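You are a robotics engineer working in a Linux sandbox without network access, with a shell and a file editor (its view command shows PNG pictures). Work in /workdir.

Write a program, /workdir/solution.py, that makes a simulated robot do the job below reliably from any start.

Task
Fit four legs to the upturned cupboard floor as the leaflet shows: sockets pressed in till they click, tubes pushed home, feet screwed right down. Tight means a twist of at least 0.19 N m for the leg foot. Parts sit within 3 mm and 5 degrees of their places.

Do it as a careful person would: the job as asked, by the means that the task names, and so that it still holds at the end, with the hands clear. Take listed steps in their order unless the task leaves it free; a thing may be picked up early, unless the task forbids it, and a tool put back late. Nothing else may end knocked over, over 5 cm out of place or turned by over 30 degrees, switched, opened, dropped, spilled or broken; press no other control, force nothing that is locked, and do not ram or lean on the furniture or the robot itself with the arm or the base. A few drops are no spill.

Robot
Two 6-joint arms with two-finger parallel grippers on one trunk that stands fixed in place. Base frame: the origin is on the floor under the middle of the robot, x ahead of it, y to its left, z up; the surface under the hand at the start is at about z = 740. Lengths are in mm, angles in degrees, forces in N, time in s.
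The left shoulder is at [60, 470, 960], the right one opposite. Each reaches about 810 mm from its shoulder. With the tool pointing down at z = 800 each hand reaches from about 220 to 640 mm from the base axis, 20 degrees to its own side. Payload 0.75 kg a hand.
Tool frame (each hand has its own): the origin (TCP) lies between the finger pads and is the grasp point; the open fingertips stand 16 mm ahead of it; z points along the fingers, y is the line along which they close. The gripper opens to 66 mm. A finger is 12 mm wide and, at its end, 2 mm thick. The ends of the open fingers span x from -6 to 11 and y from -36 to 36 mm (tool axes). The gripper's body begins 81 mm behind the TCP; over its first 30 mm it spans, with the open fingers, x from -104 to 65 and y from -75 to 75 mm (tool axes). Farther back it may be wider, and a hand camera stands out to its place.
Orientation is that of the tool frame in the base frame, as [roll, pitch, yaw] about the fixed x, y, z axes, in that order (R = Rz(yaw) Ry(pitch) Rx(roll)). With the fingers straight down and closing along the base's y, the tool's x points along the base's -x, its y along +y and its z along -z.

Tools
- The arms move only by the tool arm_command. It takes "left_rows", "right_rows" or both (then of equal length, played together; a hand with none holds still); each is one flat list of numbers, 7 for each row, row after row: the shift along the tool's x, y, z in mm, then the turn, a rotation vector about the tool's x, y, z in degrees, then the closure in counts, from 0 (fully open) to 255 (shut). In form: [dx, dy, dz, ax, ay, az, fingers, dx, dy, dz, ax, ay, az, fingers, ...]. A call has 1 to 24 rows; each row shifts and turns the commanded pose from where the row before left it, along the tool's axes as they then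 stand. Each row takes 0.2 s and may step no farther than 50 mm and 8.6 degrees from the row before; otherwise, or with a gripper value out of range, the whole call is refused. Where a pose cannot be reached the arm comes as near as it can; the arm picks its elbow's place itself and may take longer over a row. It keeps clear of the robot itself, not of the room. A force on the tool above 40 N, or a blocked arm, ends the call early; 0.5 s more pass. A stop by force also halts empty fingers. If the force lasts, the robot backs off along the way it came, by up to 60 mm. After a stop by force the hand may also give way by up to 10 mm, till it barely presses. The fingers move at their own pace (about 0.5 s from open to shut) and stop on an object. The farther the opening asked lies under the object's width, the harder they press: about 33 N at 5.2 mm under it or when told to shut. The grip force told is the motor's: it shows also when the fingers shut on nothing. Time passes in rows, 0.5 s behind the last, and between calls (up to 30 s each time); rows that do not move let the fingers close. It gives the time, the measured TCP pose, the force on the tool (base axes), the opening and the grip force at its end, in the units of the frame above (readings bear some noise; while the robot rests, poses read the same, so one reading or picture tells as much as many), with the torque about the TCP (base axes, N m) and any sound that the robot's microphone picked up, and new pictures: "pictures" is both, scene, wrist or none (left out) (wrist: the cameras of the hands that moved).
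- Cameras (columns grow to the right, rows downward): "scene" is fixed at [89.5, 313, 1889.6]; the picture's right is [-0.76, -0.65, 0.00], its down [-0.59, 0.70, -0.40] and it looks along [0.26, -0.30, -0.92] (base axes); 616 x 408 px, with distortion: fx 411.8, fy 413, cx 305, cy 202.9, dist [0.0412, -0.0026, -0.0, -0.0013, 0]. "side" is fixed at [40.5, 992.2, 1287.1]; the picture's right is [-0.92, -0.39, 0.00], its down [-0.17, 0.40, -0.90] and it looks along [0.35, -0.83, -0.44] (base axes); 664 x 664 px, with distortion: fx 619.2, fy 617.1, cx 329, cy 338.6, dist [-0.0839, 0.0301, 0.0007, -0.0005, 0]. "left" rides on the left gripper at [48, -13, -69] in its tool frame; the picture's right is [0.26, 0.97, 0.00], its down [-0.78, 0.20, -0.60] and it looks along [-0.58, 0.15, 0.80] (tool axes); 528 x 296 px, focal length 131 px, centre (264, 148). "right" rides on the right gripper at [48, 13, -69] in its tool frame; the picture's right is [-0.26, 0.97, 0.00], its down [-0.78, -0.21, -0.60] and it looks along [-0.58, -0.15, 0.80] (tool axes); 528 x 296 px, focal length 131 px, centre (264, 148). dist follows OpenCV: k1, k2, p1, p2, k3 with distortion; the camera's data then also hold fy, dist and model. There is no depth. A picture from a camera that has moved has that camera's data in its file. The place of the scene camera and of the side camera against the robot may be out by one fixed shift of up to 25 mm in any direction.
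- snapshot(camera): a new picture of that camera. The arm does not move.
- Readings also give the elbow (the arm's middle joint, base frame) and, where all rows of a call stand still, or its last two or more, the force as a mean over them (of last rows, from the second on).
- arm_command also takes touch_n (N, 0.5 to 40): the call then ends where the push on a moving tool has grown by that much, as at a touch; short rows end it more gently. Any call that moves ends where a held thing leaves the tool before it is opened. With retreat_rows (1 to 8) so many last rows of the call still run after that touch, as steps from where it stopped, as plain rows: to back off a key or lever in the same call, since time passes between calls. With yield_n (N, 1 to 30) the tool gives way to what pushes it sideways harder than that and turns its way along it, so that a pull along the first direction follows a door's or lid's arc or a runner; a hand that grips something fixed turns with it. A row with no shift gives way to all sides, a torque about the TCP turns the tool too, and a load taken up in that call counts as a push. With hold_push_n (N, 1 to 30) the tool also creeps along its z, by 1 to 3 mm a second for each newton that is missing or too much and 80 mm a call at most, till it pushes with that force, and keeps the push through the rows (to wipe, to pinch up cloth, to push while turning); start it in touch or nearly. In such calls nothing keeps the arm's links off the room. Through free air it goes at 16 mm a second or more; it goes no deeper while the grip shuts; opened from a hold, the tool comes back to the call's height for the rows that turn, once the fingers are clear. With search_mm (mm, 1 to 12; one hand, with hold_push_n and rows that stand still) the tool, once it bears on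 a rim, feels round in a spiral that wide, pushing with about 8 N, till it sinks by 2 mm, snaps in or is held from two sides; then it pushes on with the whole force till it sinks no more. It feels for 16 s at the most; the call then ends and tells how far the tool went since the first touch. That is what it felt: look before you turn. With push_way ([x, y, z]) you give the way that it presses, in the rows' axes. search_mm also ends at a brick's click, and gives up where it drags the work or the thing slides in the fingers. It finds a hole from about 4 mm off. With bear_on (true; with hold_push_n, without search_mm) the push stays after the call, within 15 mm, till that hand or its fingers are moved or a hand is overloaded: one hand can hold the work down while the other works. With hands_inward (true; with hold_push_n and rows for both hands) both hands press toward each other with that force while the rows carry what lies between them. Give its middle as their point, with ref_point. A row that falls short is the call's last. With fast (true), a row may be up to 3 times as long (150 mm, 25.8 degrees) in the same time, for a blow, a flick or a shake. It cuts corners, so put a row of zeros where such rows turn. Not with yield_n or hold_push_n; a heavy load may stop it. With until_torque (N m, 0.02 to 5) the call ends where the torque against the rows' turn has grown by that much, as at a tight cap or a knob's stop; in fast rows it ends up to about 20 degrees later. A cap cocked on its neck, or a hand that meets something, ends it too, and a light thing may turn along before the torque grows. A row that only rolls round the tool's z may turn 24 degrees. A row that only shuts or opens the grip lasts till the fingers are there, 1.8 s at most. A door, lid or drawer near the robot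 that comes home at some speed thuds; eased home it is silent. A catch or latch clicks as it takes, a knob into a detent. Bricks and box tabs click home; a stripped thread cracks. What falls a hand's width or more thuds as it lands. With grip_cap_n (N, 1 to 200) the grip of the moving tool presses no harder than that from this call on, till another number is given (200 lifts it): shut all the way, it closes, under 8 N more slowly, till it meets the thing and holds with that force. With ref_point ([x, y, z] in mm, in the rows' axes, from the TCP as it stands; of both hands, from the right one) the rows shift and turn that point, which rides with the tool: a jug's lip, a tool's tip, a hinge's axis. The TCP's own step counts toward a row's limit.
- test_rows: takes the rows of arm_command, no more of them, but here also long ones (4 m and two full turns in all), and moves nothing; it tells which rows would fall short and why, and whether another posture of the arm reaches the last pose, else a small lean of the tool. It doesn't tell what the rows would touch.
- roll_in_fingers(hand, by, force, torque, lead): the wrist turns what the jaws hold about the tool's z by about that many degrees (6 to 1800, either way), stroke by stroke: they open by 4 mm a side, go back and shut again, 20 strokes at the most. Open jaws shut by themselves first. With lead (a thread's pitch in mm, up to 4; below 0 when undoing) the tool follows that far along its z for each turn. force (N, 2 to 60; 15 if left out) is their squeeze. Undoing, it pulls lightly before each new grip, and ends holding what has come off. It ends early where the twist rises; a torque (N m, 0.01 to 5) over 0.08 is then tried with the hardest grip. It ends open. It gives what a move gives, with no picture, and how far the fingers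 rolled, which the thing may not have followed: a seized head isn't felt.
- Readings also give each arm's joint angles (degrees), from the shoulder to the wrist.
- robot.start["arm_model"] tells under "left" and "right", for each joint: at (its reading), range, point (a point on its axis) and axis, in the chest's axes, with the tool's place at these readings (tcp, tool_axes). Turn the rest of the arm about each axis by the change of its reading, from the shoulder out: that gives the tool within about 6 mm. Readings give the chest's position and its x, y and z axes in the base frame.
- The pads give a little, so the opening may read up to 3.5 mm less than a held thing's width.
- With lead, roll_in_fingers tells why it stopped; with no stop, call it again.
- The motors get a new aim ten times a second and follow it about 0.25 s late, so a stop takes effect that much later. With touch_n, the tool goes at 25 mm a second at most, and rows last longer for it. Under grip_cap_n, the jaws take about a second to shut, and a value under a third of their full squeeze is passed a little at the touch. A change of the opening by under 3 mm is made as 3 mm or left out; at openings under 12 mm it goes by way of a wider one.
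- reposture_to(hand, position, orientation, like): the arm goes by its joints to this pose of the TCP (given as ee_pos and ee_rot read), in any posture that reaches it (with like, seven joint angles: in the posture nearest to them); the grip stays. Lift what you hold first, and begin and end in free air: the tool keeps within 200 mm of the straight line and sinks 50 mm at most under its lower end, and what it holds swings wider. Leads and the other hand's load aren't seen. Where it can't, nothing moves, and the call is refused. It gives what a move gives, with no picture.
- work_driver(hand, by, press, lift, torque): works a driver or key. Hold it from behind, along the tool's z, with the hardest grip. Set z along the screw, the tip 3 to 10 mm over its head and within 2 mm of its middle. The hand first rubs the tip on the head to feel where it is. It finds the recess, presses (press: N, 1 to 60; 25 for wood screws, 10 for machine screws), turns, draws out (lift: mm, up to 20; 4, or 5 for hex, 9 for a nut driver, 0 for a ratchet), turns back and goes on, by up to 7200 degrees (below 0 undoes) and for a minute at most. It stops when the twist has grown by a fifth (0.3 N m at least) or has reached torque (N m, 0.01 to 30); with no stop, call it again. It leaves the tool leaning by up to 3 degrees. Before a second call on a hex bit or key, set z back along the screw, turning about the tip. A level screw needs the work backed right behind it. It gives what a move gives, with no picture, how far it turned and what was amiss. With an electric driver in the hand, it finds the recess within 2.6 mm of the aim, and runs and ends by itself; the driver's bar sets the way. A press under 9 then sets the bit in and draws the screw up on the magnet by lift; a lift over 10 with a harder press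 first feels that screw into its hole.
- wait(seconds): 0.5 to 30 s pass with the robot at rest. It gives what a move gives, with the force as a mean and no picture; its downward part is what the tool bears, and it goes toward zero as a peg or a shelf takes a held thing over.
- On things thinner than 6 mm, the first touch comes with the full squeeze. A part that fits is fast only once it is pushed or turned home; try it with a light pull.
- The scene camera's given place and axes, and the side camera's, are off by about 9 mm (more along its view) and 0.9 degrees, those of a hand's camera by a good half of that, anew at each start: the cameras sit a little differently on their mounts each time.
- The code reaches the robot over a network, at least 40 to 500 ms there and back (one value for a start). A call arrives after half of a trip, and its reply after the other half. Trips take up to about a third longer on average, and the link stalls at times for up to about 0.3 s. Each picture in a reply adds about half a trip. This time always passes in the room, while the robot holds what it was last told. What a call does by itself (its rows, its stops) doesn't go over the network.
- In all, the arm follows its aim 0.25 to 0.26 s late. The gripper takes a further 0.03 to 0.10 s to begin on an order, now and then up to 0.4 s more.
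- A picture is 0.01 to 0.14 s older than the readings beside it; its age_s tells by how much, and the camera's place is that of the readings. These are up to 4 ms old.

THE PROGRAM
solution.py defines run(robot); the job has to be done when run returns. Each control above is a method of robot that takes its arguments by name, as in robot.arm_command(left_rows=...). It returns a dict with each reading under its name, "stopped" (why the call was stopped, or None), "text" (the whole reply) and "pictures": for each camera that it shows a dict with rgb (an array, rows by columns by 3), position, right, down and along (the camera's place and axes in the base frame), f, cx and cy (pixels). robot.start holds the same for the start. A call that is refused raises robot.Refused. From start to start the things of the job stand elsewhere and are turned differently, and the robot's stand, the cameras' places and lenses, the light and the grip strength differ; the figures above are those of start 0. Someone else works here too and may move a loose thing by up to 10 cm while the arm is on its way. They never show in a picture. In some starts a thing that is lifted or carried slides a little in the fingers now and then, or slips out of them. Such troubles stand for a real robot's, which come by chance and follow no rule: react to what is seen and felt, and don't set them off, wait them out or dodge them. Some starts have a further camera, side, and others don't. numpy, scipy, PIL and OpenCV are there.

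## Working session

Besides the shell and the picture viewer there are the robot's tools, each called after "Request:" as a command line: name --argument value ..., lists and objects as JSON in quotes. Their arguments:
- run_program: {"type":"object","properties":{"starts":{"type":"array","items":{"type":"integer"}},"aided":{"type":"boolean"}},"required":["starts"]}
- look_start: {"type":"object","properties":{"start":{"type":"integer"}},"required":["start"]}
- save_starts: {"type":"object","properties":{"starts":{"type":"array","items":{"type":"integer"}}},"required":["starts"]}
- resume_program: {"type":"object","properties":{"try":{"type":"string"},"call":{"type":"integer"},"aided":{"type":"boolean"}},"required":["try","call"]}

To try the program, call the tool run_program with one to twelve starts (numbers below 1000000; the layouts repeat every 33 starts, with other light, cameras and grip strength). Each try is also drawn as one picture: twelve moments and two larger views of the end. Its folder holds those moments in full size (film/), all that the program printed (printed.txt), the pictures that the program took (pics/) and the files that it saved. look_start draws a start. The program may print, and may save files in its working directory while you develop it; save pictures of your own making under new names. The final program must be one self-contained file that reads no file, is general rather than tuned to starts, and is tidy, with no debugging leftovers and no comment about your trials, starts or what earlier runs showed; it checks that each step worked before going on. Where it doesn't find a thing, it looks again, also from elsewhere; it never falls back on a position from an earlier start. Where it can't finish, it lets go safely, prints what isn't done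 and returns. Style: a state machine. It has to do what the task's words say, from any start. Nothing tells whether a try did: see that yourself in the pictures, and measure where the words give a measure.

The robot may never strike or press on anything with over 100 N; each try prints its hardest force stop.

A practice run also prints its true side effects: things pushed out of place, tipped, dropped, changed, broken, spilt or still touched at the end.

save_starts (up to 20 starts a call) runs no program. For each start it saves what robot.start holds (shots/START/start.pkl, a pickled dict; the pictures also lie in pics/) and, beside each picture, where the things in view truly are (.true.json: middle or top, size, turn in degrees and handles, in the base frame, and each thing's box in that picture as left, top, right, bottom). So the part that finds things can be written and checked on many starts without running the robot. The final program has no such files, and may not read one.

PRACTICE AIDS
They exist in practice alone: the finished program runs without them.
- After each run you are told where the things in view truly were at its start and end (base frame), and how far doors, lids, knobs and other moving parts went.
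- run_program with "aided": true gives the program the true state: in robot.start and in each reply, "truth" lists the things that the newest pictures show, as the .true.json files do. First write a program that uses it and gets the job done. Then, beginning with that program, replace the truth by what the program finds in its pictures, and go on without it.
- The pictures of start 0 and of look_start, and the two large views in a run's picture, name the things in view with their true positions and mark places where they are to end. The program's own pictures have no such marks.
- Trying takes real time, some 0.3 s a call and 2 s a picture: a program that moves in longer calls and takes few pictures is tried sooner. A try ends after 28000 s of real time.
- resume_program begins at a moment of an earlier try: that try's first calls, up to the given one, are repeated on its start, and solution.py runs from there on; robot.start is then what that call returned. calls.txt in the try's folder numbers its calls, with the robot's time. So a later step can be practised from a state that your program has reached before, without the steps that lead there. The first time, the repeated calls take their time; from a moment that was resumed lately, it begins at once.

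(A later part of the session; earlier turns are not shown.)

```bash
cd /workdir; cat src/j_job.py
```

```text
# ---------------------------------------------------------------------------------------------
# The state machine
# ---------------------------------------------------------------------------------------------

MOST_STEPS = 260
MOST_TROUBLES = 24


class State(enum.Enum):
    PREPARE = enum.auto()
    SURVEY = enum.auto()
    CHOOSE = enum.auto()
    SLIDE = enum.auto()
    PICK = enum.auto()
    SET_DOWN = enum.auto()
    FIT = enum.auto()
    SCREW = enum.auto()
    TIGHTEN = enum.auto()
    RECOVER = enum.auto()
    FINISH = enum.auto()
    DONE = enum.auto()


class Job:
    """Each state is a method that does one step and gives the next state."""

    def __init__(self, robot):
        self.robot = robot
        self.arms = [Arm(robot, "left"), Arm(robot, "right")]
        self.world = self.skills = self.planner = self.home = None
        self.grasp = self.hole = self.target = self.panel_goal = None
        self.troubles, self.levelled = [], []
        self.steps = self.surveys = self.slides = 0
        # A picture that shows nothing of use can make a fit fail with one of the last two.
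        self.setbacks = (Trouble, robot.Refused, ValueError, cv2.error)

    def run(self, state=State.PREPARE):
        while state is not State.DONE:
            state = self.step(state)

    def step(self, state):
        """Runs one state; whatever goes wrong in it leads to RECOVER."""
        handlers = {State.PREPARE: self.prepare, State.SURVEY: self.survey, State.CHOOSE: self.choose,
                    State.SLIDE: self.slide, State.PICK: self.pick, State.SET_DOWN: self.set_down,
                    State.FIT: self.fit, State.SCREW: self.screw, State.TIGHTEN: self.tighten,
                    State.RECOVER: self.recover, State.FINISH: self.finish}
        self.steps += 1
        if self.steps > MOST_STEPS or len(self.troubles) > MOST_TROUBLES:
            state = State.FINISH
        try:
            return handlers[state]()
        except self.setbacks as trouble:
            self.troubles.append(trouble)
            if self.world:
                self.world.mishaps.append(self.arm.tool)
            return State.RECOVER

    def take_over(self, arm):
        """Readies an arm for a step; the other one is parked."""
        if arm is not self.arm:
            park(self.arm, self.planner)
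            self.arm = arm
        arm.anchor()

    def prepare(self):
        """Finds the panel, calibrates both arms on it and maps the table."""
        for arm in self.arms:
            arm.anchor()
            park(arm)
        picture = self.robot.snapshot(camera="scene")["pictures"]["scene"]
        scene = View(picture, camera_pose(picture))
        fit = find_panel(scene)
        if fit.share < 0.5:
            raise Trouble("the panel is not in sight")
        panel, spread = levelled(fit.frame), (25, 25, 2)
        for arm in self.arms:
            shots = calibration_shots(arm, panel)
            park(arm)
            arm.calibration, panel, agreeing = calibrate(arm.calibration, shots, panel, spread)
            if agreeing < 6:
                raise Trouble(f"the {arm.side} arm's pictures of the panel do not agree")
            spread = (2, 2, 0.3)
        scene.camera = panel @ inverse(fit.frame) @ scene.camera
        self.home, self.world = panel, map_table(scene, panel)
        self.world.loose = find_parts([scene], self.world, panel[:3, 3], 750.0)
        self.skills = Skills(self.world)
        self.planner = self.skills.planner
        return State.SURVEY

    def survey(self):
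        """Looks over the whole table with both hands."""
        views = []
        for arm in sorted(self.arms, key=lambda a: a is not self.arm):
            self.take_over(arm)
            if arm not in self.levelled:
                self.skills.feel_height(arm)
                self.levelled.append(arm)
            views += self.skills.sweep(arm, self.surveys)
        self.surveys += 1
        self.world.loose = find_parts(views, self.world, self.world.panel[:3, 3], 750.0)
        return State.CHOOSE

    def places(self, panel):
        """The holes that are next in turn, each with an arm that reaches it on a panel in this pose."""
        tasks = self.world.tasks()
        return [(hole, arm) for kind, hole in tasks for arm in self.arms
                if kind == tasks[0][0] and workable(self.world, panel, hole, kind, arm)]

    def choose(self):
        """Decides on the next step."""
        world, tasks = self.world, self.world.tasks()
        if not tasks:
            self.panel_goal = self.home
            return State.SLIDE if np.linalg.norm((world.panel - self.home)[:3, 3]) > 28 else State.FINISH
        kind, places = tasks[0][0], self.places(world.panel)
        for hole, arm in sorted(places, key=lambda place: distance_from(place[1], world.hole(place[0]))):
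            if kind in world.legs[hole]:
                self.take_over(arm)
                self.hole = hole
                return State.TIGHTEN if hole in world.seated else State.SCREW
        holes = {hole for k, hole in tasks if k == kind}
        if holes != {hole for hole, _ in places}:
            self.panel_goal = best_panel_pose(world, self.home, tasks, self.arms)
            then = {hole for hole, _ in self.places(self.panel_goal)}
            if (then == holes and self.slides < 5) or (then and not places):
                return State.SLIDE
        if not places:
            raise Trouble("the panel cannot be brought within reach")
        return self.choose_part(kind, places)

    def choose_part(self, kind, places):
        """Plans a grasp that takes a part to one of the places, or else a move that prepares one."""
        world = self.world
        parts = [upright_if_nearly(part) for part in world.loose if part.kind == kind]
        if not parts:
            raise Trouble(f"no loose {kind} is in sight")
        workers = [arm for arm in self.arms if any(arm is worker for _, worker in places)]
        direct = [(grasp.cost + np.linalg.norm(part.centre - world.hole(hole)) / 200, grasp, hole)
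                  for part in parts for grasp in self.planner.grasps(part, workers, [0])
                  for hole, arm in places if arm is grasp.arm]
        for _, grasp, hole in sorted(direct, key=lambda option: option[0]):
            if self.planner.without(grasp.part).fitting(grasp.arm, grasp.held, hole, grasp.width + 12) is not None:
                self.grasp, self.hole, self.target = grasp, hole, None
                return State.PICK
        clearings = (self.planner.making_room(world.hole(hole), self.arms, but=grasp.part) for _, grasp, hole in direct)
        parts.sort(key=lambda part: min(distance_from(arm, part.centre) for arm in self.arms)
                   + 150 * self.planner.failures_at(part))
        plan = next(filter(None, clearings), None) or self.planner.bringing(parts, workers, self.arms)
        if plan is None:
            self.take_over(min(self.arms, key=lambda arm: distance_from(arm, parts[0].centre)))
            self.skills.look_around(self.arm, parts[0].centre)
        return self.move_part(plan, f"no {kind} can be reached")

    def move_part(self, plan, complaint):
        if plan is None:
            raise Trouble(complaint)
        self.grasp, self.target = plan
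        return State.PICK

    def slide(self):
        """Clears the panel's way, part by part, and then slides the panel."""
        world, goal = self.world, self.panel_goal
        swept = [footprint(pose(goal[:3, :3], place)) for place in np.linspace(world.panel[:3, 3], goal[:3, 3], 6)]
        for part in world.loose:
            low = part.points() * (1, 1, 0) + UP * (TABLE_Z + 5)
            if min(box.distance(low).min() for box in swept[1:]) < 9:
                plan = self.planner.clearing(part, self.arms, on_panel=False, keep_clear=swept)
                return self.move_part(plan, f"a {part.kind} is in the panel's way")
        self.skills.locate_panel(self.arm)
        pushes = [push for arm in self.arms if (push := self.planner.pushing(arm, goal))]
        if not pushes:
            raise Trouble("no posture for sliding the panel")
        push = min(pushes, key=lambda option: option.cost + (option.arm is not self.arm))
        self.take_over(push.arm)
        self.slides += 1
        self.skills.slide_panel(push)
        return State.CHOOSE

    def pick(self):
        self.take_over(self.grasp.arm)
        if not self.skills.pick(self.grasp):
            self.world.mishaps.append(self.grasp.tool)
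            return State.SURVEY if self.world.missing() else State.CHOOSE
        return State.FIT if self.target is None else State.SET_DOWN

    def set_down(self):
        self.skills.set_down(self.arm, self.target, self.grasp.opening)
        return State.CHOOSE

    def fit(self):
        self.skills.fit(self.arm, self.hole)
        self.slides = 0
        return State.CHOOSE

    def screw(self):
        self.skills.screw(self.arm, self.hole)
        return State.CHOOSE

    def tighten(self):
        self.skills.tighten(self.arm, self.hole)
        if self.hole not in self.world.tight and self.world.strokes[self.hole] >= MOST_STROKES:
            print(f"Not sure: the foot of leg {self.hole + 1} may not be tight")
            self.world.tight.add(self.hole)
        return State.CHOOSE

    def recover(self):
        """Backs the hand off, finds the panel and the parts again, and puts down what the hand holds."""
        if self.world is None:
            return State.PREPARE
        arm, world, place = self.arm, self.world, self.arm.tool[:3, 3]
        self.skills.get_clear(arm)
        self.skills.locate_panel(arm)
        if arm.held:
            held = replace(self.grasp, part=arm.load, tool=arm.tool, pitch=angle_between(arm.held.axis, -UP))
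            plan = self.planner.least_tilted([held], [arm])
            self.target = plan[1] if plan else self.grasp.part
            return State.SET_DOWN
        if world.missing() and self.grasp and self.target is None and self.grasp.part.kind not in world.legs[self.hole]:
            self.skills.see_fallen(arm, self.hole, self.grasp.part.kind)
        if not any(map(world.on_seat, world.loose)):
            self.skills.look_around(arm, place)
        return State.SURVEY if world.missing() else State.CHOOSE

    def finish(self):
        """Lets go, parks the arms and tells what is not done."""
        for arm in self.arms if self.world else ():
            with contextlib.suppress(*self.setbacks):
                if arm.held:
                    self.skills.lower_until_it_rests(arm)
                    self.skills.let_go(arm, FULL_OPENING)
            with contextlib.suppress(*self.setbacks):
                park(arm, self.planner)
        tasks = self.world.tasks() if self.world else [(kind, hole) for kind in KINDS for hole in range(len(HOLES))]
        if tasks:
            print("Not done:", ", ".join(f"{kind} of leg {hole + 1}" for kind, hole in tasks))
            print("Last trouble:", self.troubles[-1] if self.troubles else "too many steps")
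        return State.DONE


def run(robot):
    Job(robot).run()
```

```bash
cd /workdir; cat src/i_skills.py
```

```text
# ---------------------------------------------------------------------------------------------
# Skills: looking, picking, placing, fitting, screwing and sliding
# ---------------------------------------------------------------------------------------------

# Poses from which an arm is calibrated: place from the panel's middle (y towards the arm's side),
# height, roll of the hand, lean, and direction of the lean.
CALIBRATION_POSES = [(-20, 80, 990, 0, 0, 0), (-60, 80, 930, -90, 0, 0), (-60, 20, 930, -160, 0, 0),
                     (-80, 130, 930, -40, 25, -70), (0, 80, 930, 0, 25, 0), (-60, 80, 930, 90, 0, 0),
                     (-60, 80, 930, 160, 0, 0), (-80, 150, 930, 40, 25, 70), (-130, 190, 940, 0, -20, 0),
                     (-80, 120, 905, -30, 0, 0)]

# The gap at which a part is lined up over its seat.
HOVER = 7.0

# A foot's thread, the roll of one stroke, and the torque beyond the wrist's friction (N m) that shows it tight.
THREAD_DEPTH, THREAD_TURNS = 12.0, 3
STROKE = 315.0
TIGHT_TORQUE = 0.09
TWIST_OPENING = 41.0
MOST_STROKES = 7


def park(arm, planner=None):
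    goal = backward(arm.shoulder, pose(tool_down(-88 * arm.sign), arm.shoulder + (10, -255 * arm.sign, 100)))
    if np.abs(goal - arm.q).max() > 3:
        arm.travel(planner.route(arm, goal) if planner else [goal])
        arm.anchor()


def calibration_shots(arm, panel):
    shots = []
    for x, y, z, roll, lean, direction in CALIBRATION_POSES:
        place = np.array([*transform(panel, (x, y * arm.sign, 0))[:2], z])
        rotation = tool_down(bearing(arm, place) + direction * arm.sign, lean) @ rot_z((roll + direction) * arm.sign)
        limit = 545 + WRIST_TO_TCP * np.sin(np.radians(lean)) * np.cos(np.radians(direction)) - max(0, z - 930) / 2
        place -= heading(bearing(arm, place)) * max(0.0, distance_from(arm, place) - limit)
        arm.travel([arm.calibration.joints(pose(rotation, place))])
        picture = arm.picture()
        shots.append((arm.q, picture))
    return shots


class Skills:
    """What an arm can do on the table; each skill checks its result and raises Trouble if it fails."""

    def __init__(self, world):
        self.world, self.planner = world, Planner(world)

    def go(self, arm, tool):
        arm.travel(self.planner.route(arm, arm.calibration.joints(tool)))

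    # --- looking -----------------------------------------------------------------------------

    def look_at(self, arm, point, distance=200.0, aside=0.0):
        """A view of a point from above, or None if the arm has no place for it."""
        for lean in (0, 15, 30, 45):
            rotation = from_rotvec(heading(bearing(arm, point)) * aside) @ tool_down(bearing(arm, point), lean)
            tool = backed_off(pose(rotation, point), distance)
            if self.planner.easiest(arm, [[tool]], arm.opening if arm.held else FULL_OPENING, arm.held):
                self.go(arm, tool)
                if arm.closure and not arm.held:
                    arm.open()
                return arm.look()
        return None

    def sweep(self, arm, count):
        """Views of all the table that is nearer to this arm than to the other; each count has its own."""
        views = []
        for ring, radius in enumerate((300, 470, 640)):
            for angle in np.arange(-80 - 11 * (count % 3), 60, np.degrees(230 / radius))[::(-1) ** ring]:
                point = np.array([*(arm.shoulder + radius * heading(angle * arm.sign))[:2], LIP_Z])
                if self.world.inside_table(point) > -10 and point[1] * arm.sign > -40:
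                    views.append(self.look_at(arm, point))
        return [view for view in views if view]

    def look_around(self, arm, point):
        """Looks at a place from two sides and notes the loose parts there."""
        point = np.array([*point[:2], LIP_Z])
        views = [view for view in (self.look_at(arm, point, 190.0, aside) for aside in (15, -15)) if view]
        if views:
            self.see_panel(views[-1], point)
            update_parts(views, self.world, point, 160.0)

    def see_panel(self, view, near, load=None, guess=None):
        """The panel as this view shows it, truest at the place near, or None; the world takes it over."""
        pivot, believed = np.array([*near[:2], BOARD_Z]), self.world.panel
        steps = level_grid(pose(), (-1, 2), (-1, 2), 1).reshape(-1, 3)
        starts = [shifted(believed, 10 * step) for step in steps]
        if guess is not None:
            starts += [shifted(guess, 24 * step) for step in steps]
        options = []
        for start in starts:
            parts = replace(self.world, panel=start).parts() + ([load] if load else [])
            busy = view.blocked | view.mask(outline_of(parts), grow=3)
            fit = align([view], lambda v, frame: panel_edges(v, frame, busy), start, pivot,
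                        (0.4, 0.4, 2, 8, 8, 2), (7, 5, 3, 2, 2))
            shift = transform(fit.frame @ inverse(believed), pivot) - pivot
            support = panel_support(view, fit.frame, busy)
            as_believed = guess is None and np.linalg.norm(shift) < 15
            if (support > 0.4 and fit.share > 0.6 and abs(shift[2]) < 6
                    and (as_believed or seats_show(view, fit.frame, self.world.legs))):
                options.append((support + fit.share - 0.01 * min(np.linalg.norm(shift), 20), fit.frame))
        if not options:
            return None
        frame = max(options, key=lambda option: option[0])[1]
        self.world.panel = levelled(frame)
        return frame

    def locate_panel(self, arm):
        """Looks for the panel from above, also where it has been moved."""
        believed = self.world.panel
        for aside, towards_arm in ((0, 0), (15, 80), (-15, 160)):
            point = transform(believed, (-30, towards_arm * arm.sign, 0))
            if view := self.look_at(arm, point, 230.0, aside):
                guess = search_panel(view, believed, 180, 18, self.world.racks)
                if self.see_panel(view, point, arm.held and arm.load, guess) is not None:
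                    return
        raise Trouble("the panel is not in sight")

    def see_load(self, arm, view):
        """Measures how the held part sits between the fingers."""
        tool = arm.tool
        others = outline_of(self.world.parts() + [lip_of(self.world.panel)])
        fit = None
        for slides in ([0], [-5, 5, 10, 16]):
            fits = [align_part([view], Part(arm.held.kind, shifted(arm.load.frame, -UP * slide)), others,
                               (0.7, 5, 0.7, 4, 0.7, 4), (6, 4, 3, 2, 2), tool[:3, :3]) for slide in slides]
            fit = max(fits + ([fit] if fit else []), key=lambda f: f.share)
            if fit.share > 0.75:
                break
        if fit.share > 0.45:
            arm.held = Part(arm.held.kind, inverse(tool) @ fit.frame)

    def see_seat(self, view, hole, load):
        """Finds a bare hole, or the socket in it, and shifts the panel to agree; tells whether it is in sight."""
        world = self.world
        kind = "socket" if world.legs[hole] else "hole"
        seat = standing(kind, *world.hole(hole, FITTED_Z[kind]))
        others = outline_of(world.parts(but=seat) + [load, lip_of(world.panel)])
        starts = [np.zeros(3)] + [8 * heading(angle) for angle in range(0, 360, 60)]
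        fits = [align_part([view], Part(kind, shifted(seat.frame, start)), others, (0.3, 0.3, 0.3, 6, 6, 0.5),
                           (5, 3, 2, 2), floor=BOARD_Z) for start in starts]
        fit = max(fits, key=lambda f: f.found * f.share)
        if fit.found < 24 or fit.share < 0.6:
            return False
        world.panel = shifted(world.panel, (fit.frame[:3, 3] - seat.centre) * (1, 1, 0))
        return True

    def see_fallen(self, arm, hole, kind):
        """Notes a part that has fallen into the seat for which it was meant."""
        world = self.world
        view = self.look_at(arm, world.hole(hole, FITTED_Z[kind]), 110.0, 15)
        if view is None or self.see_panel(view, world.hole(hole)) is None:
            return
        others = outline_of(world.parts() + [lip_of(world.panel)])
        fits = [align_part([view], standing(kind, *world.hole(hole, FITTED_Z[kind] + height)), others,
                           (2, 2, 2, 2, 2, 4), (4, 3, 2, 2), floor=BOARD_Z) for height in (0, 6, 12)]
        fit = max(fits, key=lambda f: f.share)
        part = Part(kind, fit.frame)
        if fit.found > 15 and fit.share > 0.7 and world.on_seat(part):
            world.loose.append(part)

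    def feel_height(self, arm):
        """Touches a bare place with the shut fingers and corrects the arm's height by it."""
        spots, rooms = self.planner.free_spots(standing("tube", 0, 0, 0), True, ())
        radii = distance_from(arm, spots)
        costs = np.abs(radii - 470) + 9 * np.maximum(0, radii - 570) + np.maximum(0, 80 - rooms) - 8 * spots[:, 2]
        order = np.argsort(costs)[:40]
        tools = [pose(tool_down(bearing(arm, spot)), spot + UP * FINGERTIP_Z) for spot in spots[order]]
        best = self.planner.easiest(arm, [[shifted(tool, UP * height) for height in (12, 60, 120)] for tool in tools],
                                    PUSH_OPENING, extras=list(costs[order] / 20))
        if best is None:
            return
        tool = tools[best[0]]
        arm.open(PUSH_OPENING)
        arm.travel(self.planner.route(arm, within_reach(arm, shifted(tool, UP * 190))))
        self.go(arm, shifted(tool, UP * 22))
        arm.settle(shifted(tool, UP * 12), tolerance=3.0)
        arm.lower(24.0)
        arm.press(11)
        error = arm.tool[2, 3] - tool[2, 3]
        if abs(error) < 7.0:
            arm.calibration = arm.calibration.raised(-error)
        arm.relax()
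        arm.advance(UP * 40, 12)
        arm.travel([within_reach(arm, shifted(tool, UP * 190))])
        arm.open()

    # --- picking and placing -----------------------------------------------------------------

    def approach(self, grasp):
        """Goes to a part and looks; gives it, or None if it is not as thought, which the world then knows."""
        arm, world, planned = grasp.arm, self.world, grasp.part
        arm.open(grasp.opening)
        self.go(arm, backed_off(grasp.tool, 55))
        if not world.on_seat(planned):
            update_parts([arm.look()], world, planned.centre, 70.0)
        if world.like(planned) is None:
            self.look_around(arm, planned.centre)
            if world.like(planned):
                arm.open(grasp.opening)
                self.go(arm, backed_off(grasp.tool, 55))
        return world.like(planned)

    def grip(self, arm, kind, width):
        arm.shut(width)
        if not -6.0 < arm.opening - width < 2.5:
            raise Trouble(f"the fingers did not close on the {kind} as they should")

    def pick(self, grasp):
        """Picks a part up; False if the grasp has to be planned anew."""
        arm, world, part = grasp.arm, self.world, self.approach(grasp)
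        if part is None:
            return False
        tool = motion_between(grasp.part, upright_if_nearly(part)) @ grasp.tool
        way, short = tool[:3, 2], 26.0 if abs(grasp.pitch) > 20 else 23.0
        if self.planner.room([tool, backed_off(tool, short)], grasp.opening, but=part).min() < -1.5:
            return False
        arm.settle(backed_off(tool, short + 4), way, tolerance=2.5)
        fit = align_part([arm.look()], part, outline_of(world.parts(but=part) + [lip_of(world.panel)]),
                         (2, 2, 2, 4, 4, 2), (5, 3, 2, 2), floor=world.floor(part.centre))
        if fit.share < (0.45 if part.kind == "tube" else 0.75):
            arm.advance(-30 * way, 12)
            world.loose.remove(part)
            self.look_around(arm, part.centre)
            return False
        seen, point = Part(part.kind, fit.frame), UP * grip_height(part.kind, grasp.pitch)
        tool[:3, 3] += transform(seen.frame, point) - transform(upright_if_nearly(part).frame, point)
        arm.settle(backed_off(tool, short + 2), way, tolerance=1.3)
        if arm.advance_to(tool, way, 9.0) > 5.0:
            raise Trouble(f"the fingers did not get down around the {part.kind}")
        self.grip(arm, part.kind, grasp.width)
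        held = seen.moved(inverse(arm.tool))
        centred = about(held.centre, turn_onto(held.axis, held.axis * (1, 0, 1)), (0, -held.centre[1], 0))
        arm.held = held.moved(centred)
        world.loose.remove(part)
        if part.tilt > 60:
            world.toppled.add(part.kind)
        arm.advance(UP * 30, 8)
        return True

    def bring(self, arm, target, gap, tolerance):
        """Brings the held part exactly to a gap above the target."""
        arm.settle(shifted(arm.tool_for(target), UP * gap), tip=arm.tip, tolerance=tolerance)

    def let_go(self, arm, opening, rise=45.0):
        arm.relax()
        arm.open(opening)
        arm.advance(-rise * arm.tool[:3, 2], 10)

    def lower_until_it_rests(self, arm):
        gap = arm.load.points()[:, 2].min() - self.world.floor(arm.load.centre)
        if gap > 20:
            arm.advance(-UP * (gap - 15), 8)
        arm.lower(min(gap, 20) + 18)

    def set_down(self, arm, target, opening):
        tool = self.planner.placing(arm, arm.held, target, arm.opening + 10, gap=9.0)
        if tool is None:
            raise Trouble(f"no posture for setting the {target.kind} down")
        self.go(arm, shifted(tool, UP * 28))
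        self.see_load(arm, arm.look())
        self.bring(arm, target, 10.0, 3.0)
        self.lower_until_it_rests(arm)
        self.world.loose.append(arm.load)
        self.let_go(arm, opening)

    def get_clear(self, arm):
        """Takes the load off a hand, lets go of what it does not properly hold, and backs it off."""
        held, arm.held = arm.held, None
        arm.relax()
        arm.rest()
        if held and arm.grips:
            arm.held = held
        else:
            for step in (4, 12):
                arm.open(min(FULL_OPENING, arm.opening + step))
        arm.travel([within_reach(arm, shifted(arm.tool, UP * 40) if arm.held else backed_off(arm.tool, 45))])
        arm.anchor()

    # --- fitting -----------------------------------------------------------------------------

    def see_target(self, arm, hole, gap=None):
        """Looks at the held part and its seat, from a gap above it; gives the part as it is to be fitted."""
        kind = arm.held.kind
        for _ in range(3):
            if gap:
                viewpoint = at_mouth(self.world, hole, kind).moved(pose(None, step_aside(arm, arm.tool, kind)))
                self.bring(arm, viewpoint, gap, 3.0)
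            view = arm.look()
            self.see_load(arm, view)
            if self.see_seat(view, hole, arm.load):
                return standing(kind, *self.world.hole(hole, FITTED_Z[kind]))
            self.world.mishaps.append(arm.tool)
            self.locate_panel(arm)
            self.carry_to_seat(arm, hole)
        raise Trouble("the seat is not in plain sight")

    def carry_to_seat(self, arm, hole):
        kind = arm.held.kind
        tool = self.planner.fitting(arm, arm.held, hole, arm.opening + 10)
        if tool is None:
            raise Trouble(f"no posture for fitting the {kind}")
        self.go(arm, arm.calibration.tool(within_reach(arm, shifted(tool, UP * 24 + step_aside(arm, tool, kind)))))

    def fit(self, arm, hole):
        """Lowers the held part into its seat, a little aside at each new try, and pushes it home."""
        kind = arm.held.kind
        push_home = {"socket": self.press_socket, "tube": self.push_tube, "foot": self.start_foot}[kind]
        self.carry_to_seat(arm, hole)
        self.see_target(arm, hole)
        for nudge in [np.zeros(3)] * 2 + [2.0 * heading(angle) for angle in range(0, 360, 72)]:
            seat = self.see_target(arm, hole, HOVER + 1)
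            entry = Part(kind, shifted(seat.frame, nudge + UP * ENTRY[kind]))
            self.bring(arm, entry, HOVER, 1.2)
            arm.advance_to(shifted(arm.tool_for(entry), UP * 1.5), -UP, 4.0, arm.tip, 0.8)
            if kind == "socket":
                arm.sound = None
            for attempt in range(2):
                if attempt:
                    arm.stir(1.1 if kind == "foot" else 1.6)
                arm.lower(arm.load.centre[2] - entry.centre[2] + FREE_WAY[kind] + 4.0)
                inside = arm.load.centre[2] < entry.centre[2] - FREE_WAY[kind] / 2
                if inside:
                    break
            if push_home(arm, seat, inside):
                self.world.legs[hole].append(kind)
                self.keep_clicked(arm)
                self.let_go(arm, min(FULL_OPENING, arm.opening + 21))
                return
            arm.relax()
            arm.advance(UP * (entry.centre[2] + HOVER + 6 - arm.load.centre[2]), 6)
        if kind == "tube" and kind in self.world.toppled:
            arm.held = arm.held.flipped()
        raise Trouble(f"the {kind} does not go into its seat")

    def press_socket(self, arm, _seat, inside):
        arm.press(14, 22, 29, 36, until=CLICK)
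        for extra in (12, 24) if inside else ():
            if arm.sound != CLICK:
                arm.press(20, 34, until=CLICK)
                arm.shove(extra)
        return arm.sound == CLICK

    def push_tube(self, arm, seat, inside):
        if inside:
            arm.press(15, 28)
        return arm.load.centre[2] < seat.centre[2] + 3.0

    def start_foot(self, arm, seat, inside):
        if inside:
            arm.press(12)
        return arm.load.centre[2] < seat.centre[2] + THREAD_DEPTH + 4.0

    def keep_clicked(self, arm):
        """Presses on the gripped leg if its socket has been levered out."""
        if arm.sound == UNCLICK:
            arm.sound = None
            self.press_socket(arm, None, True)

    # --- screwing ----------------------------------------------------------------------------

    def see_foot(self, arm, hole):
        """Looks down on the foot of a leg, with the board behind it."""
        world = self.world
        arm.open()
        for turn in (0, 60, -60):
            above = world.hole(hole, FITTED_Z["foot"] + THREAD_DEPTH + GRIP_AT["foot"][0] + 26)
            way = rot_z(turn) @ world.corner_way(hole)
            roll = (bearing(arm, above) - np.degrees(np.arctan2(way[1], way[0]))) % 360 - 180
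            tool = pose(tool_down(bearing(arm, above)) @ rot_z(np.clip(roll, -STROKE / 2, STROKE / 2)), above)
            self.go(arm, tool)
            arm.settle(tool, tolerance=3.0)
            view, place = arm.look(), world.hole(hole, FITTED_Z["foot"])
            others = [part for part in world.parts() if np.linalg.norm((part.centre - place)[:2]) > 30]
            guesses = [standing("foot", *(place + UP * height)) for height in np.linspace(0, THREAD_DEPTH, 3)]
            fits = [align_part([view], guess, outline_of(others + [lip_of(world.panel)]),
                               (0.5, 0.5, 0.5, 4, 4, 4), (6, 4, 3, 2, 2)) for guess in guesses]
            fit = max(fits, key=lambda f: f.share)
            if fit.share > 0.6:
                return Part("foot", fit.frame)
            self.locate_panel(arm)
        if not world.strokes[hole]:
            world.legs[hole].remove("foot")
        raise Trouble("the foot is not on its tube")

    def over_foot(self, arm, foot, height):
        """Rolls the hand back for a stroke; gives the tool pose on the foot's axis at a height from its middle."""
        place = transform(foot.frame, UP * height)
        tool = pose(tool_down(bearing(arm, place)) @ rot_z(-STROKE / 2), place)
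        arm.roll(arm.calibration.joints(tool)[5] - arm.q[5])
        return tool

    def screw(self, arm, hole):
        """Turns a foot one stroke down its thread, pressing on it, since the tube is loose in its socket."""
        world = self.world
        tool = self.over_foot(arm, self.see_foot(arm, hole), GRIP_AT["foot"][0])
        arm.settle(backed_off(tool, 26), tolerance=1.2)
        if arm.advance_to(tool, -UP, 9.0, tolerance=1.0) > 4.0:
            raise Trouble("the fingers did not get down around the foot")
        self.grip(arm, "foot", grip_width("foot", GRIP_AT["foot"][0]))
        arm.press(18)
        before = arm.tool[2, 3]
        arm.roll(STROKE)
        world.strokes[hole] += 1
        if before - arm.tool[2, 3] < 2.3 and world.strokes[hole] * STROKE > THREAD_TURNS * 360:
            world.seated.add(hole)
        self.keep_clicked(arm)
        self.let_go(arm, FULL_OPENING, 36.0)

    def tighten(self, arm, hole):
        """Twists a foot that is down by the fingertips on its top, which can press harder than a grip holds."""
        world, foot = self.world, self.see_foot(arm, hole)
        world.seated.remove(hole)
        if foot.centre[2] > FITTED_Z["foot"] + THREAD_DEPTH / 2:
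            return
        tool = self.over_foot(arm, foot, SHAPES["foot"][-1, 2] + FINGERTIP_Z)
        arm.open(TWIST_OPENING)
        arm.settle(backed_off(tool, 11), tolerance=1.0)
        arm.advance_to(backed_off(tool, 3), -UP, 4.0, tolerance=0.8)
        arm.lower(12.0)
        for _ in range(2):
            with contextlib.suppress(Stopped):
                arm.press(20, 30)
                arm.roll(20)
                arm.twist()
        arm.press(15)
        if arm.twist(until_torque=TIGHT_TORQUE):
            world.tight.add(hole)
        self.let_go(arm, TWIST_OPENING, 20.0)

    # --- sliding the panel -------------------------------------------------------------------

    def slide_panel(self, push):
        """Puts the shut fingers behind an edge of the panel and pushes it."""
        arm, world, before = push.arm, self.world, self.world.panel
        arm.open(PUSH_OPENING)
        self.go(arm, shifted(push.start, UP * 35))
        arm.settle(shifted(push.start, UP * 18), tolerance=2.0)
        if arm.advance_to(push.start, -UP, 9.0, tolerance=3.0) > 7.0:
            raise Trouble("the fingers did not get down behind the panel")
        riding_up = np.tan(np.radians(max(0.0, push.slope - 20)))
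        with contextlib.suppress(Stopped):
            arm.drag(push.end[:3, 3], 6.0 * (unit(push.way) - UP * riding_up))
        short = max(0.0, (push.end - arm.tool)[:3, 3] @ unit(push.way))
        world.panel = shifted(before, unit(push.way) * max(0.0, np.linalg.norm(push.way) - short))
        arm.relax()
        arm.advance(UP * 35 - unit(push.way) * 8, 10)
        self.locate_panel(arm)
        if (world.panel - before)[:3, 3] @ unit(push.way) < 0.5 * np.linalg.norm(push.way) - 4:
            raise Trouble("the panel does not slide")
```

```bash
cd /workdir; cat src/d_parts.py; cat seg.py; cat d9.py; cat d10.py; cat rv.py
```

```text
# ---------------------------------------------------------------------------------------------
# The parts
# ---------------------------------------------------------------------------------------------

@dataclass(eq=False)
class Part:
    """A socket, tube or foot; its frame's z runs along its axis, upward when it is fitted."""
    kind: str
    frame: np.ndarray

    @property
    def centre(self):
        return self.frame[:3, 3]

    @property
    def axis(self):
        return self.frame[:3, 2]

    @property
    def tilt(self):
        return angle_between(self.axis, UP)

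    def moved(self, motion):
        return Part(self.kind, motion @ self.frame)

    def flipped(self):
        return Part(self.kind, self.frame @ pose(rot_y(180)))

    def solids(self, margin=0.0):
        """For each of its cylinders, points around both ends."""
        return [transform(self.frame, np.vstack([CIRCLE[::2] * (radius + margin) + UP * z
                                                 for z in (low - margin, high + margin)]))
                for radius, low, high in SHAPES[self.kind]]

    def points(self):
        return np.vstack(self.solids())

    def distance(self, points):
        """How far points are from the part's surface; negative inside."""
        local = transform(inverse(self.frame), points)
        radius, low, high = SHAPES[self.kind].T
        sideways = np.hypot(local[..., 0], local[..., 1])[..., None] - radius
        lengthways = np.maximum(low - local[..., 2:], local[..., 2:] - high)
        outside = np.hypot(np.maximum(sideways, 0), np.maximum(lengthways, 0))
        return np.min(outside + np.minimum(np.maximum(sideways, lengthways), 0), axis=-1)

    def covers(self, view, pixels):
        """Whether the rays of these pixels meet the part."""
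        origin = transform(inverse(self.frame), view.eye)
        rays = view.rays(pixels) @ self.frame[:3, :3]
        radius, low, high = SHAPES[self.kind].T
        flat = np.sum(rays[:, :2] ** 2, 1, keepdims=True) + 1e-12
        nearest = -(rays[:, :2] @ origin[:2])[:, None] / flat
        square = nearest ** 2 - (origin[:2] @ origin[:2] - radius ** 2) / flat
        half = np.sqrt(np.maximum(square, 0))
        ends = (np.stack([low, high])[:, None] - origin[2]) / (rays[:, 2:] + 1e-12)
        return np.any(np.maximum(nearest - half, ends.min(0)) < np.minimum(nearest + half, ends.max(0)), axis=1)

    def edges(self, view, busy):
        """The part's outline and, from near by, the edge of a socket's bore, which shows how it leans."""
        mouth = UP * BORE_TOP
        eye = transform(inverse(self.frame), view.eye) - mouth
        if self.kind != "socket" or angle_between(eye, UP) > 65 or np.linalg.norm(eye) > 2.1 * view.focal[0]:
            return self.outline(view, busy)
        points = transform(self.frame, mouth + CIRCLE * BORE_RADIUS)
        bore = Edges.along(view, points, np.cross(UP, CIRCLE) @ self.frame[:3, :3].T,
                           view.project(points) - view.project(transform(self.frame, mouth)), BLACK, busy)
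        return Edges.join([self.outline(view, busy), bore])

    def outline(self, view, busy):
        """The part's outline against a lighter background."""
        eye = transform(inverse(self.frame), view.eye)
        away, towards = np.hypot(eye[0], eye[1]), np.degrees(np.arctan2(eye[1], eye[0]))
        points, tangents, middles = [], [], []
        for radius, low, high in SHAPES[self.kind]:
            count = len(points)
            for z in (low, high):
                points.append(CIRCLE * radius + UP * z)
                tangents.append(np.cross(UP, CIRCLE))
            if away > radius:
                heights = np.arange(low + 1.5, high, 3.0)[:, None] * UP
                for side in (-1, 1):
                    points.append(radius * heading(towards + side * np.degrees(np.arccos(radius / away))) + heights)
                    tangents.append(np.tile(UP, (len(heights), 1)))
            middles += [np.tile(UP * (low + high) / 2, (len(p), 1)) for p in points[count:]]
        points, middles = (transform(self.frame, np.vstack(p)) for p in (points, middles))
        edges = Edges.along(view, points, np.vstack(tangents) @ self.frame[:3, :3].T,
                            view.project(points) - view.project(middles), RED, busy)
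        pixels = view.project(edges.points)
        return edges.only(~self.covers(view, pixels + 0.4 * edges.normals)
                          & ~self.covers(view, pixels + 2.0 * edges.normals))


def standing(kind, x, y, z):
    return Part(kind, pose(None, (x, y, z)))


def resting(kind, tilt, direction, place):
    """A part that is tilted towards a direction and has its lowest point at the place's height."""
    part = Part(kind, pose(rot_z(direction) @ rot_y(tilt)))
    return Part(kind, shifted(part.frame, place - UP * part.points()[:, 2].min()))


def motion_between(old, new):
    """The least motion that takes one pose of a part to another."""
    return about(old.centre, turn_onto(old.axis, new.axis), new.centre - old.centre)


def outline_of(things):
    return [solid for thing in things for solid in thing.solids()]


def align_part(views, part, others, spread, reaches, axes=np.eye(3), floor=-np.inf):
    """Fits a part's outline, leaving out what is sunk in a floor or has other dark things by it."""
    busy = {id(view): view.blocked | view.mask(others, grow=3) for view in views}

    def outline(view, frame):
        edges = Part(part.kind, frame).edges(view, busy[id(view)])
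        return edges.only(edges.points[:, 2] > floor - 3)

    return align(views, outline, part.frame, part.centre, spread, reaches, axes)


# ---------------------------------------------------------------------------------------------
# What is known of the table and the things on it
# ---------------------------------------------------------------------------------------------

@dataclass(eq=False)
class Box:
    """A block between two corners in a frame."""
    frame: np.ndarray
    low: np.ndarray
    high: np.ndarray

    def solids(self, margin=0.0):
        return [transform(self.frame, box_corners(np.subtract(self.low, margin), np.add(self.high, margin)))]

    def distance(self, points):
        local = transform(inverse(self.frame), points)
        beyond = np.maximum(self.low - local, local - self.high)
        return np.linalg.norm(np.maximum(beyond, 0), axis=-1) + np.minimum(beyond.max(-1), 0)

    def lies_under(self, points, margin=0.0):
        local = transform(inverse(self.frame), points)
        return np.maximum(self.low - local, local - self.high)[..., :2].max(-1) < margin


# The robot's own deck, with the room above it that its arms will not enter.
ROBOT_DECK = Box(pose(), (-250, -650, 700), (174, 650, 862))


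def board_of(panel):
    return Box(panel, (*-BOARD_HALF, TABLE_Z - BOARD_Z), (*BOARD_HALF, 0.0))


def lip_of(panel):
    x, y = BOARD_HALF
    return Box(panel, (-x, -y - LIP_WIDTH, TABLE_Z - BOARD_Z), (x, -y, LIP_Z - BOARD_Z))


@dataclass
class World:
    """The panel's pose, the table's outline, the fixed things, and the loose and fitted parts.

    strokes counts the turns given to each foot, seated and tight hold the legs whose feet have got
    so far, mishaps the tool poses at which something went wrong, and toppled the kinds of parts that
    had to be stood up again.
    """
    panel: np.ndarray
    table: np.ndarray
    racks: list = field(default_factory=list)
    leaflets: list = field(default_factory=list)
    loose: list = field(default_factory=list)
    legs: list = field(default_factory=lambda: [[] for _ in HOLES])
    strokes: collections.Counter = field(default_factory=collections.Counter)
    seated: set = field(default_factory=set)
    tight: set = field(default_factory=set)
    mishaps: list = field(default_factory=list)
    toppled: set = field(default_factory=set)

    def hole(self, index, z=BOARD_Z):
        return transform(self.panel, (*HOLES[index], z - BOARD_Z))

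    def corner_way(self, index):
        """The direction from a hole to its corner of the panel."""
        return self.panel[:3, :3] @ unit((*np.sign(HOLES[index]), 0.0))

    def on_seat(self, part):
        """Whether a loose part stands in or on a seat."""
        return part.tilt < 15 and any(np.linalg.norm((part.centre - self.hole(k))[:2]) < 7 for k in range(len(HOLES)))

    def like(self, part):
        """The loose part that is about where and as this one is, or None."""
        for other in self.loose:
            if (other.kind == part.kind and np.linalg.norm(other.centre - part.centre) < 12
                    and angle_between(other.axis, part.axis) < 12):
                return other
        return None

    def missing(self):
        """How many parts are not accounted for."""
        counts = collections.Counter(part.kind for part in self.parts())
        return sum(max(0, len(HOLES) - counts[kind]) for kind in KINDS)

    def tasks(self):
        """What is still to be done, as (kind, hole), in the order of the leaflet."""
        return [(kind, hole) for kind in KINDS for hole, leg in enumerate(self.legs)
                if kind not in leg or (kind == "foot" and hole not in self.tight)]

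    def fitted(self):
        return [standing(kind, *self.hole(index, FITTED_Z[kind]))
                for index, leg in enumerate(self.legs) for kind in leg]

    def blocks(self):
        return [board_of(self.panel), lip_of(self.panel), ROBOT_DECK] + self.racks + self.leaflets

    def parts(self, but=None):
        """All parts, but for the one that is at the place of the given part."""
        return [part for part in self.fitted() + self.loose
                if but is None or np.linalg.norm(part.centre - but.centre) >= 15]

    def inside_table(self, points):
        """How far points are inside the table's outline."""
        along = unit(np.roll(self.table, -1, 0) - self.table)
        inward = np.cross(UP, along)
        return np.min(np.asarray(points) @ inward.T - np.sum(inward * self.table, 1), axis=-1)

    def floor(self, point):
        """The height of the surface under a point."""
        if board_of(self.panel).lies_under(point):
            return BOARD_Z
        return RACK_Z if any(rack.lies_under(point) for rack in self.racks) else TABLE_Z
import sys, re
run, st = sys.argv[1].split('_'); a, b = int(sys.argv[2]), int(sys.argv[3]); w = int(sys.argv[4]) if len(sys.argv) > 4 else 175
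call = 0
for l in open(f'runs/{run}_start{st}/log.txt'):
    m = re.match(r' *(\d+) +[\d.]+ [lr] ', l)
    if m: call = int(m.group(1)); l = l[:5] + re.sub(r' +', ' ', l[12:])
    if a <= call <= b: print(re.sub(r'array|np.float64| {3,}', ' ', l.rstrip())[:w])
DEV.most = 6
RESUME = ('042_start49', 312, 'CHOOSE')
DEV.stop = lambda job, nxt: all(job.world.legs)
DEV.most = 10
def body(job, state):
    while state is not State.CHOOSE: state = job.step(state)
    seed = int(abs(job.robot.start['left_ee_pos'][0]) * 10); w = job.world; forget = []
    for kind, tilts in [('socket', (30, 111) if seed % 2 else (30, 111, 180)), ('foot', (88,) if seed // 2 % 2 else (88, 180)), ('tube', (90,))]:
        last = min((p for p in w.loose if p.kind == kind), key=lambda p: min(abs(distance_from(a, p.centre) - 430) for a in job.arms)).centre
        for tilt in tilts:
            for attempt in range(3):
                part = min((p for p in w.loose if p.kind == kind), key=lambda p: np.linalg.norm(p.centre - last))
                plan = job.planner.staging(job.planner.grasps(upright_if_nearly(part), job.arms), job.arms, tilt=tilt, on_panel=False)
                if plan is None: print('no plan', kind, tilt); break
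                job.grasp, job.target = plan; state = job.step(State.PICK)
                while state is not State.CHOOSE: state = job.step(state)
                part = min((p for p in w.loose if p.kind == kind), key=lambda p: np.linalg.norm(p.centre - plan[1].centre))
                if abs(part.tilt - tilt) < 20: last = part.centre; break
        forget.append(last)
    w.loose = [p for p in w.loose if min(np.linalg.norm(p.centre - f) for f in forget) > 20]; w.toppled.clear()
    T = _things(job.robot.snapshot(camera='scene')) or []; print('toppled at', DEV.calls, ' '.join(_fmt(t) for t in T if t['tilt'] > 35 and 'leg' in t['name']), len(job.troubles))
    job.troubles.clear(); job.steps = 0
    state = job.step(State.SURVEY)
    if seed // 4 % 2: w.loose = [p.flipped() if p.kind == 'tube' and p.tilt > 60 else p for p in w.loose]; print('flipped')
    job.run(state)
def run(robot): dev_run(robot, body)
"""Offline access to the looks of a dev run."""
from t1 import *
import lib, json, glob, io, sys
from PIL import Image
def job_from(data):
    class U(pickle.Unpickler):
        def persistent_load(s, i): return None if i == 'robot' else getattr(lib, i)
        def find_class(s, m, n): return getattr(lib, n) if hasattr(lib, n) and not m.startswith(('numpy','collections','builtins')) else super().find_class(m, n)
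    return U(io.BytesIO(data)).load()
class Run:
    def __init__(s, name):
        s.dir = glob.glob('/workdir/runs/%s' % name)[0]; d = pickle.load(open(s.dir + '/dev.pkl', 'rb')); s.states, s.looks = d['states'], d['looks']
        files = sorted([f for f in glob.glob(s.dir + '/pics/*.png') if f.endswith(('left.png', 'right.png'))], key=lambda f: int(f.split('/')[-1].split('_')[0]))
        for l, f in zip(s.looks[::-1], files[::-1]): l['file'] = f
        s.last = job_from(s.states[-1][2])
    def job(s, call): return job_from([d for c, n, d in s.states if c <= call][-1])
    def look(s, call):
        l = min(s.looks, key=lambda l: abs(l['call'] - call)); job = s.job(l['call'] - 1)
        arm = [a for a in job.arms if a.side == l['side']][0]
        p = json.load(open(l['file'][:-3] + 'json')); p['rgb'] = np.array(Image.open(l['file']).convert('RGB'))
        arm.q, arm.opening = l['q'], l['opening']; arm.held = l['held'] and Part(*l['held'])
        if 'cal' in l: arm.calibration = arm.calibration.varied(l['cal'])
        w = job.world; w.panel = l['panel']; w.loose = [Part(*x) for x in l['loose']]; w.legs = l['legs']
        v = View(p, arm.calibration.camera(arm.q)); v.block_hand(arm.tool, arm.opening, 1.5); v.info = l
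        return job, arm, v
def outline(im, v, things, col, sc):
    for t in things:
        m = v.mask(t.solids()); c, _ = cv2.findContours(cv2.resize(m, None, fx=sc, fy=sc, interpolation=0), cv2.RETR_EXTERNAL, cv2.CHAIN_APPROX_NONE); cv2.drawContours(im, c, -1, col, 1)
    return im
def show(run, calls, sc=1.5, cols=2, marks=True):
    ims = []
    for c in calls:
        job, arm, v = run.look(c); w = job.world
        busy = v.blocked | v.mask(outline_of(w.parts() + ([arm.load] if arm.held else [])), grow=3)
        im = draw(v, panel_edges(v, w.panel, busy) if marks else None, sc)
        if marks: outline(im, v, w.parts(), (0, 255, 255), sc); outline(im, v, [arm.load] if arm.held else [], (255, 0, 255), sc)
        cv2.putText(im, '%d %s' % (v.info['call'], v.info['tag']), (5, 20), 0, .6, (0, 0, 255), 2); ims.append(im)
    cv2.imwrite('/workdir/v/a.png', mont(ims, cols))
if __name__ == '__main__':
    show(Run(sys.argv[1] + '*' if '_' not in sys.argv[1] else sys.argv[1].replace('_', '_start')), [int(a) for a in sys.argv[2:]])
```

```bash
cd /workdir; python3 seg.py 045_9 285 470 150 | grep -v "^ *[0-9]* *[lr]" | head -80
```

```text
 TRUE pane(510,9,758.0 t0 y-90)
 see_panel 0.4s ( ([502.5,  11.3, 758.4]),  ([-0.0,  0.0, -0.7]))
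!!! TROUBLE the fingers did not get down behind the panel
=== RECOVER call 297 t 630
 TRUE pane(510,9,758.0 t0 y-90)
 see_panel 0.4s ( ([503.6,  12.4, 757.6]),  ([ 0.0, -0.2, -0.5]))
 TRUE pane(510,9,758.0 t0 y-90)
 TRUE pane(510,9,758.0 t0 y-90)
 see_panel 0.2s ( ([504.7,  12.1, 756.4]),  ([-0.1, -0.0, -0.7]))
 find_parts 0.0s
=== CHOOSE call 310 t 651
=== SLIDE call 310 t 651 ( ([413.2,  13.3]),  ([504.7,  12.1]))
 TRUE pane(510,9,758.0 t0 y-90)
 see_panel 0.4s ( ([503.5,  12.5, 757.6]),  ([ 0.1, -0.1, -0.4]))
!!! TROUBLE the fingers did not get down behind the panel
=== RECOVER call 321 t 674
 TRUE pane(510,9,758.0 t0 y-90)
 see_panel 0.4s ( ([503.8,  12.1, 757.5]),  ([ 0.0, -0.1, -0.5]))
 TRUE pane(510,9,758.0 t0 y-90)
 TRUE pane(510,9,758.0 t0 y-90)
 see_panel 0.2s ( ([504.3,  11.8, 756.5]),  ([-0.1, -0.1, -0.7]))
 find_parts 0.0s
=== CHOOSE call 334 t 696
=== SLIDE call 334 t 696 ( ([413.2,  13.3]),  ([504.3,  11.8]))
 TRUE pane(510,9,758.0 t0 y-90)
 see_panel 0.4s ( ([503.8,  12.3, 757.4]),  ([ 0.0, -0.2, -0.5]))
 TRUE pane(481,4,758.0 t0 y-85)
 see_panel 0.4s ( ([473.0, 6.4, 758.3]),  ([-0.1,  0.2,  4.0]))
=== CHOOSE call 357 t 750
=== SLIDE call 357 t 750 ( ([418.2, 8.2]),  ([473.0, 6.4]))
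 TRUE pane(481,4,758.0 t0 y-85)
 see_panel 0.4s ( ([472.7, 6.5, 758.2]),  ([-0.0,  0.1,  4.1]))
 TRUE pane(481,4,758.0 t0 y-85)
 see_panel 0.4s ( ([473.9, 7.5, 757.7]),  ([ 0.1, -0.1,  4.3]))
!!! TROUBLE the panel does not slide
=== RECOVER call 378 t 793
 TRUE pane(481,4,758.0 t0 y-85)
 see_panel 0.4s ( ([474.2, 7.8, 757.4]),  ([-0.0, -0.1,  4.2]))
 TRUE pane(481,4,758.0 t0 y-85)
 TRUE pane(481,4,758.0 t0 y-85)
 see_panel 0.2s ( ([475.2, 7.8, 757.8]),  ([ 0.1, -0.1,  4.3]))
 find_parts 0.0s
=== CHOOSE call 390 t 810
=== SLIDE call 390 t 810 ( ([408.2,  13.3]),  ([475.2, 7.8]))
 TRUE pane(481,4,758.0 t0 y-85)
 see_panel 0.5s ( ([474.2, 7.1, 757.6]),  ([-0.0, -0.1,  4.3]))
!!! TROUBLE the fingers did not get down behind the panel
=== RECOVER call 401 t 831
 TRUE pane(481,4,758.0 t0 y-85)
 see_panel 0.4s ( ([473.7, 7.6, 757.5]),  ([ 0.0, -0.1,  4.3]))
 TRUE pane(481,4,758.0 t0 y-85)
 TRUE pane(481,4,758.0 t0 y-85)
 see_panel 0.1s ( ([474.3, 7.3, 756.7]),  ([-0.1, -0.2,  4.1]))
 find_parts 0.0s
=== CHOOSE call 414 t 851
=== PICK call 414 t 851 left sock(385.4,352.1,760.4 t0.0) pitch 0 open 60 -> hole 0
 TRUE sock(388,356,760.5 t0 y-126) pane(481,4,758.0 t0 y-85)
 find_parts 0.7s sock(386.1,350.1,759.2 t0.5) foot(390.4,461.9,758.3 t1.6)
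 TRUE sock(388,356,760.5 t0 y-126) pane(481,4,758.0 t0 y-85)
 align_part sock(386.4,349.8,758.8 t0.8) 109 0.96
=== FIT call 427 t 879
 TRUE sock(417,133,804.5 t1 y-141) pane(481,4,758.0 t0 y-85)
 see_load 0.0s ( ([-3.2,  0.0, 18.0]),  ([0.4, 0.4]), 'sock(411.4,125.8,803.2 t1.0)', 'share 1.00')
 see_seat 0.1s (True,  ([378.5, 145.1]), (96, 1.0))
 TRUE sock(420,132,786.0 t0 y-141) pane(481,4,758.0 t0 y-85)
 see_load 0.0s ( ([-3.2, -0.0, 17.9]),  ([0.6, 0.7]), 'sock(414.7,124.0,785.1 t0.5)', 'share 1.00')
 see_seat 0.1s (True,  ([378.4, 145.1]), (96, 1.0))
=== CHOOSE call 445 t 915
=== SLIDE call 445 t 915 ( ([418.2, 8.2]),  ([473.6, 6.5]))
 TRUE pane(481,4,758.0 t0 y-85)
 see_panel 0.4s ( ([472.9, 6.7, 758.3]),  ([0.1, 0.1, 4.1]))
!!! TROUBLE the fingers did not get down behind the panel
=== RECOVER call 457 t 940
 TRUE pane(481,4,758.0 t0 y-85)
 see_panel 0.4s ( ([474.0, 7.0, 757.4]),  ([-0.0, -0.1,  4.2]))
 TRUE pane(481,4,758.0 t0 y-85)
 TRUE pane(481,4,758.0 t0 y-85)
 see_panel 0.2s ( ([474.7, 7.4, 756.5]),  ([-0.2, -0.2,  4.0]))
 find_parts 0.0s
=== CHOOSE call 470 t 962
```

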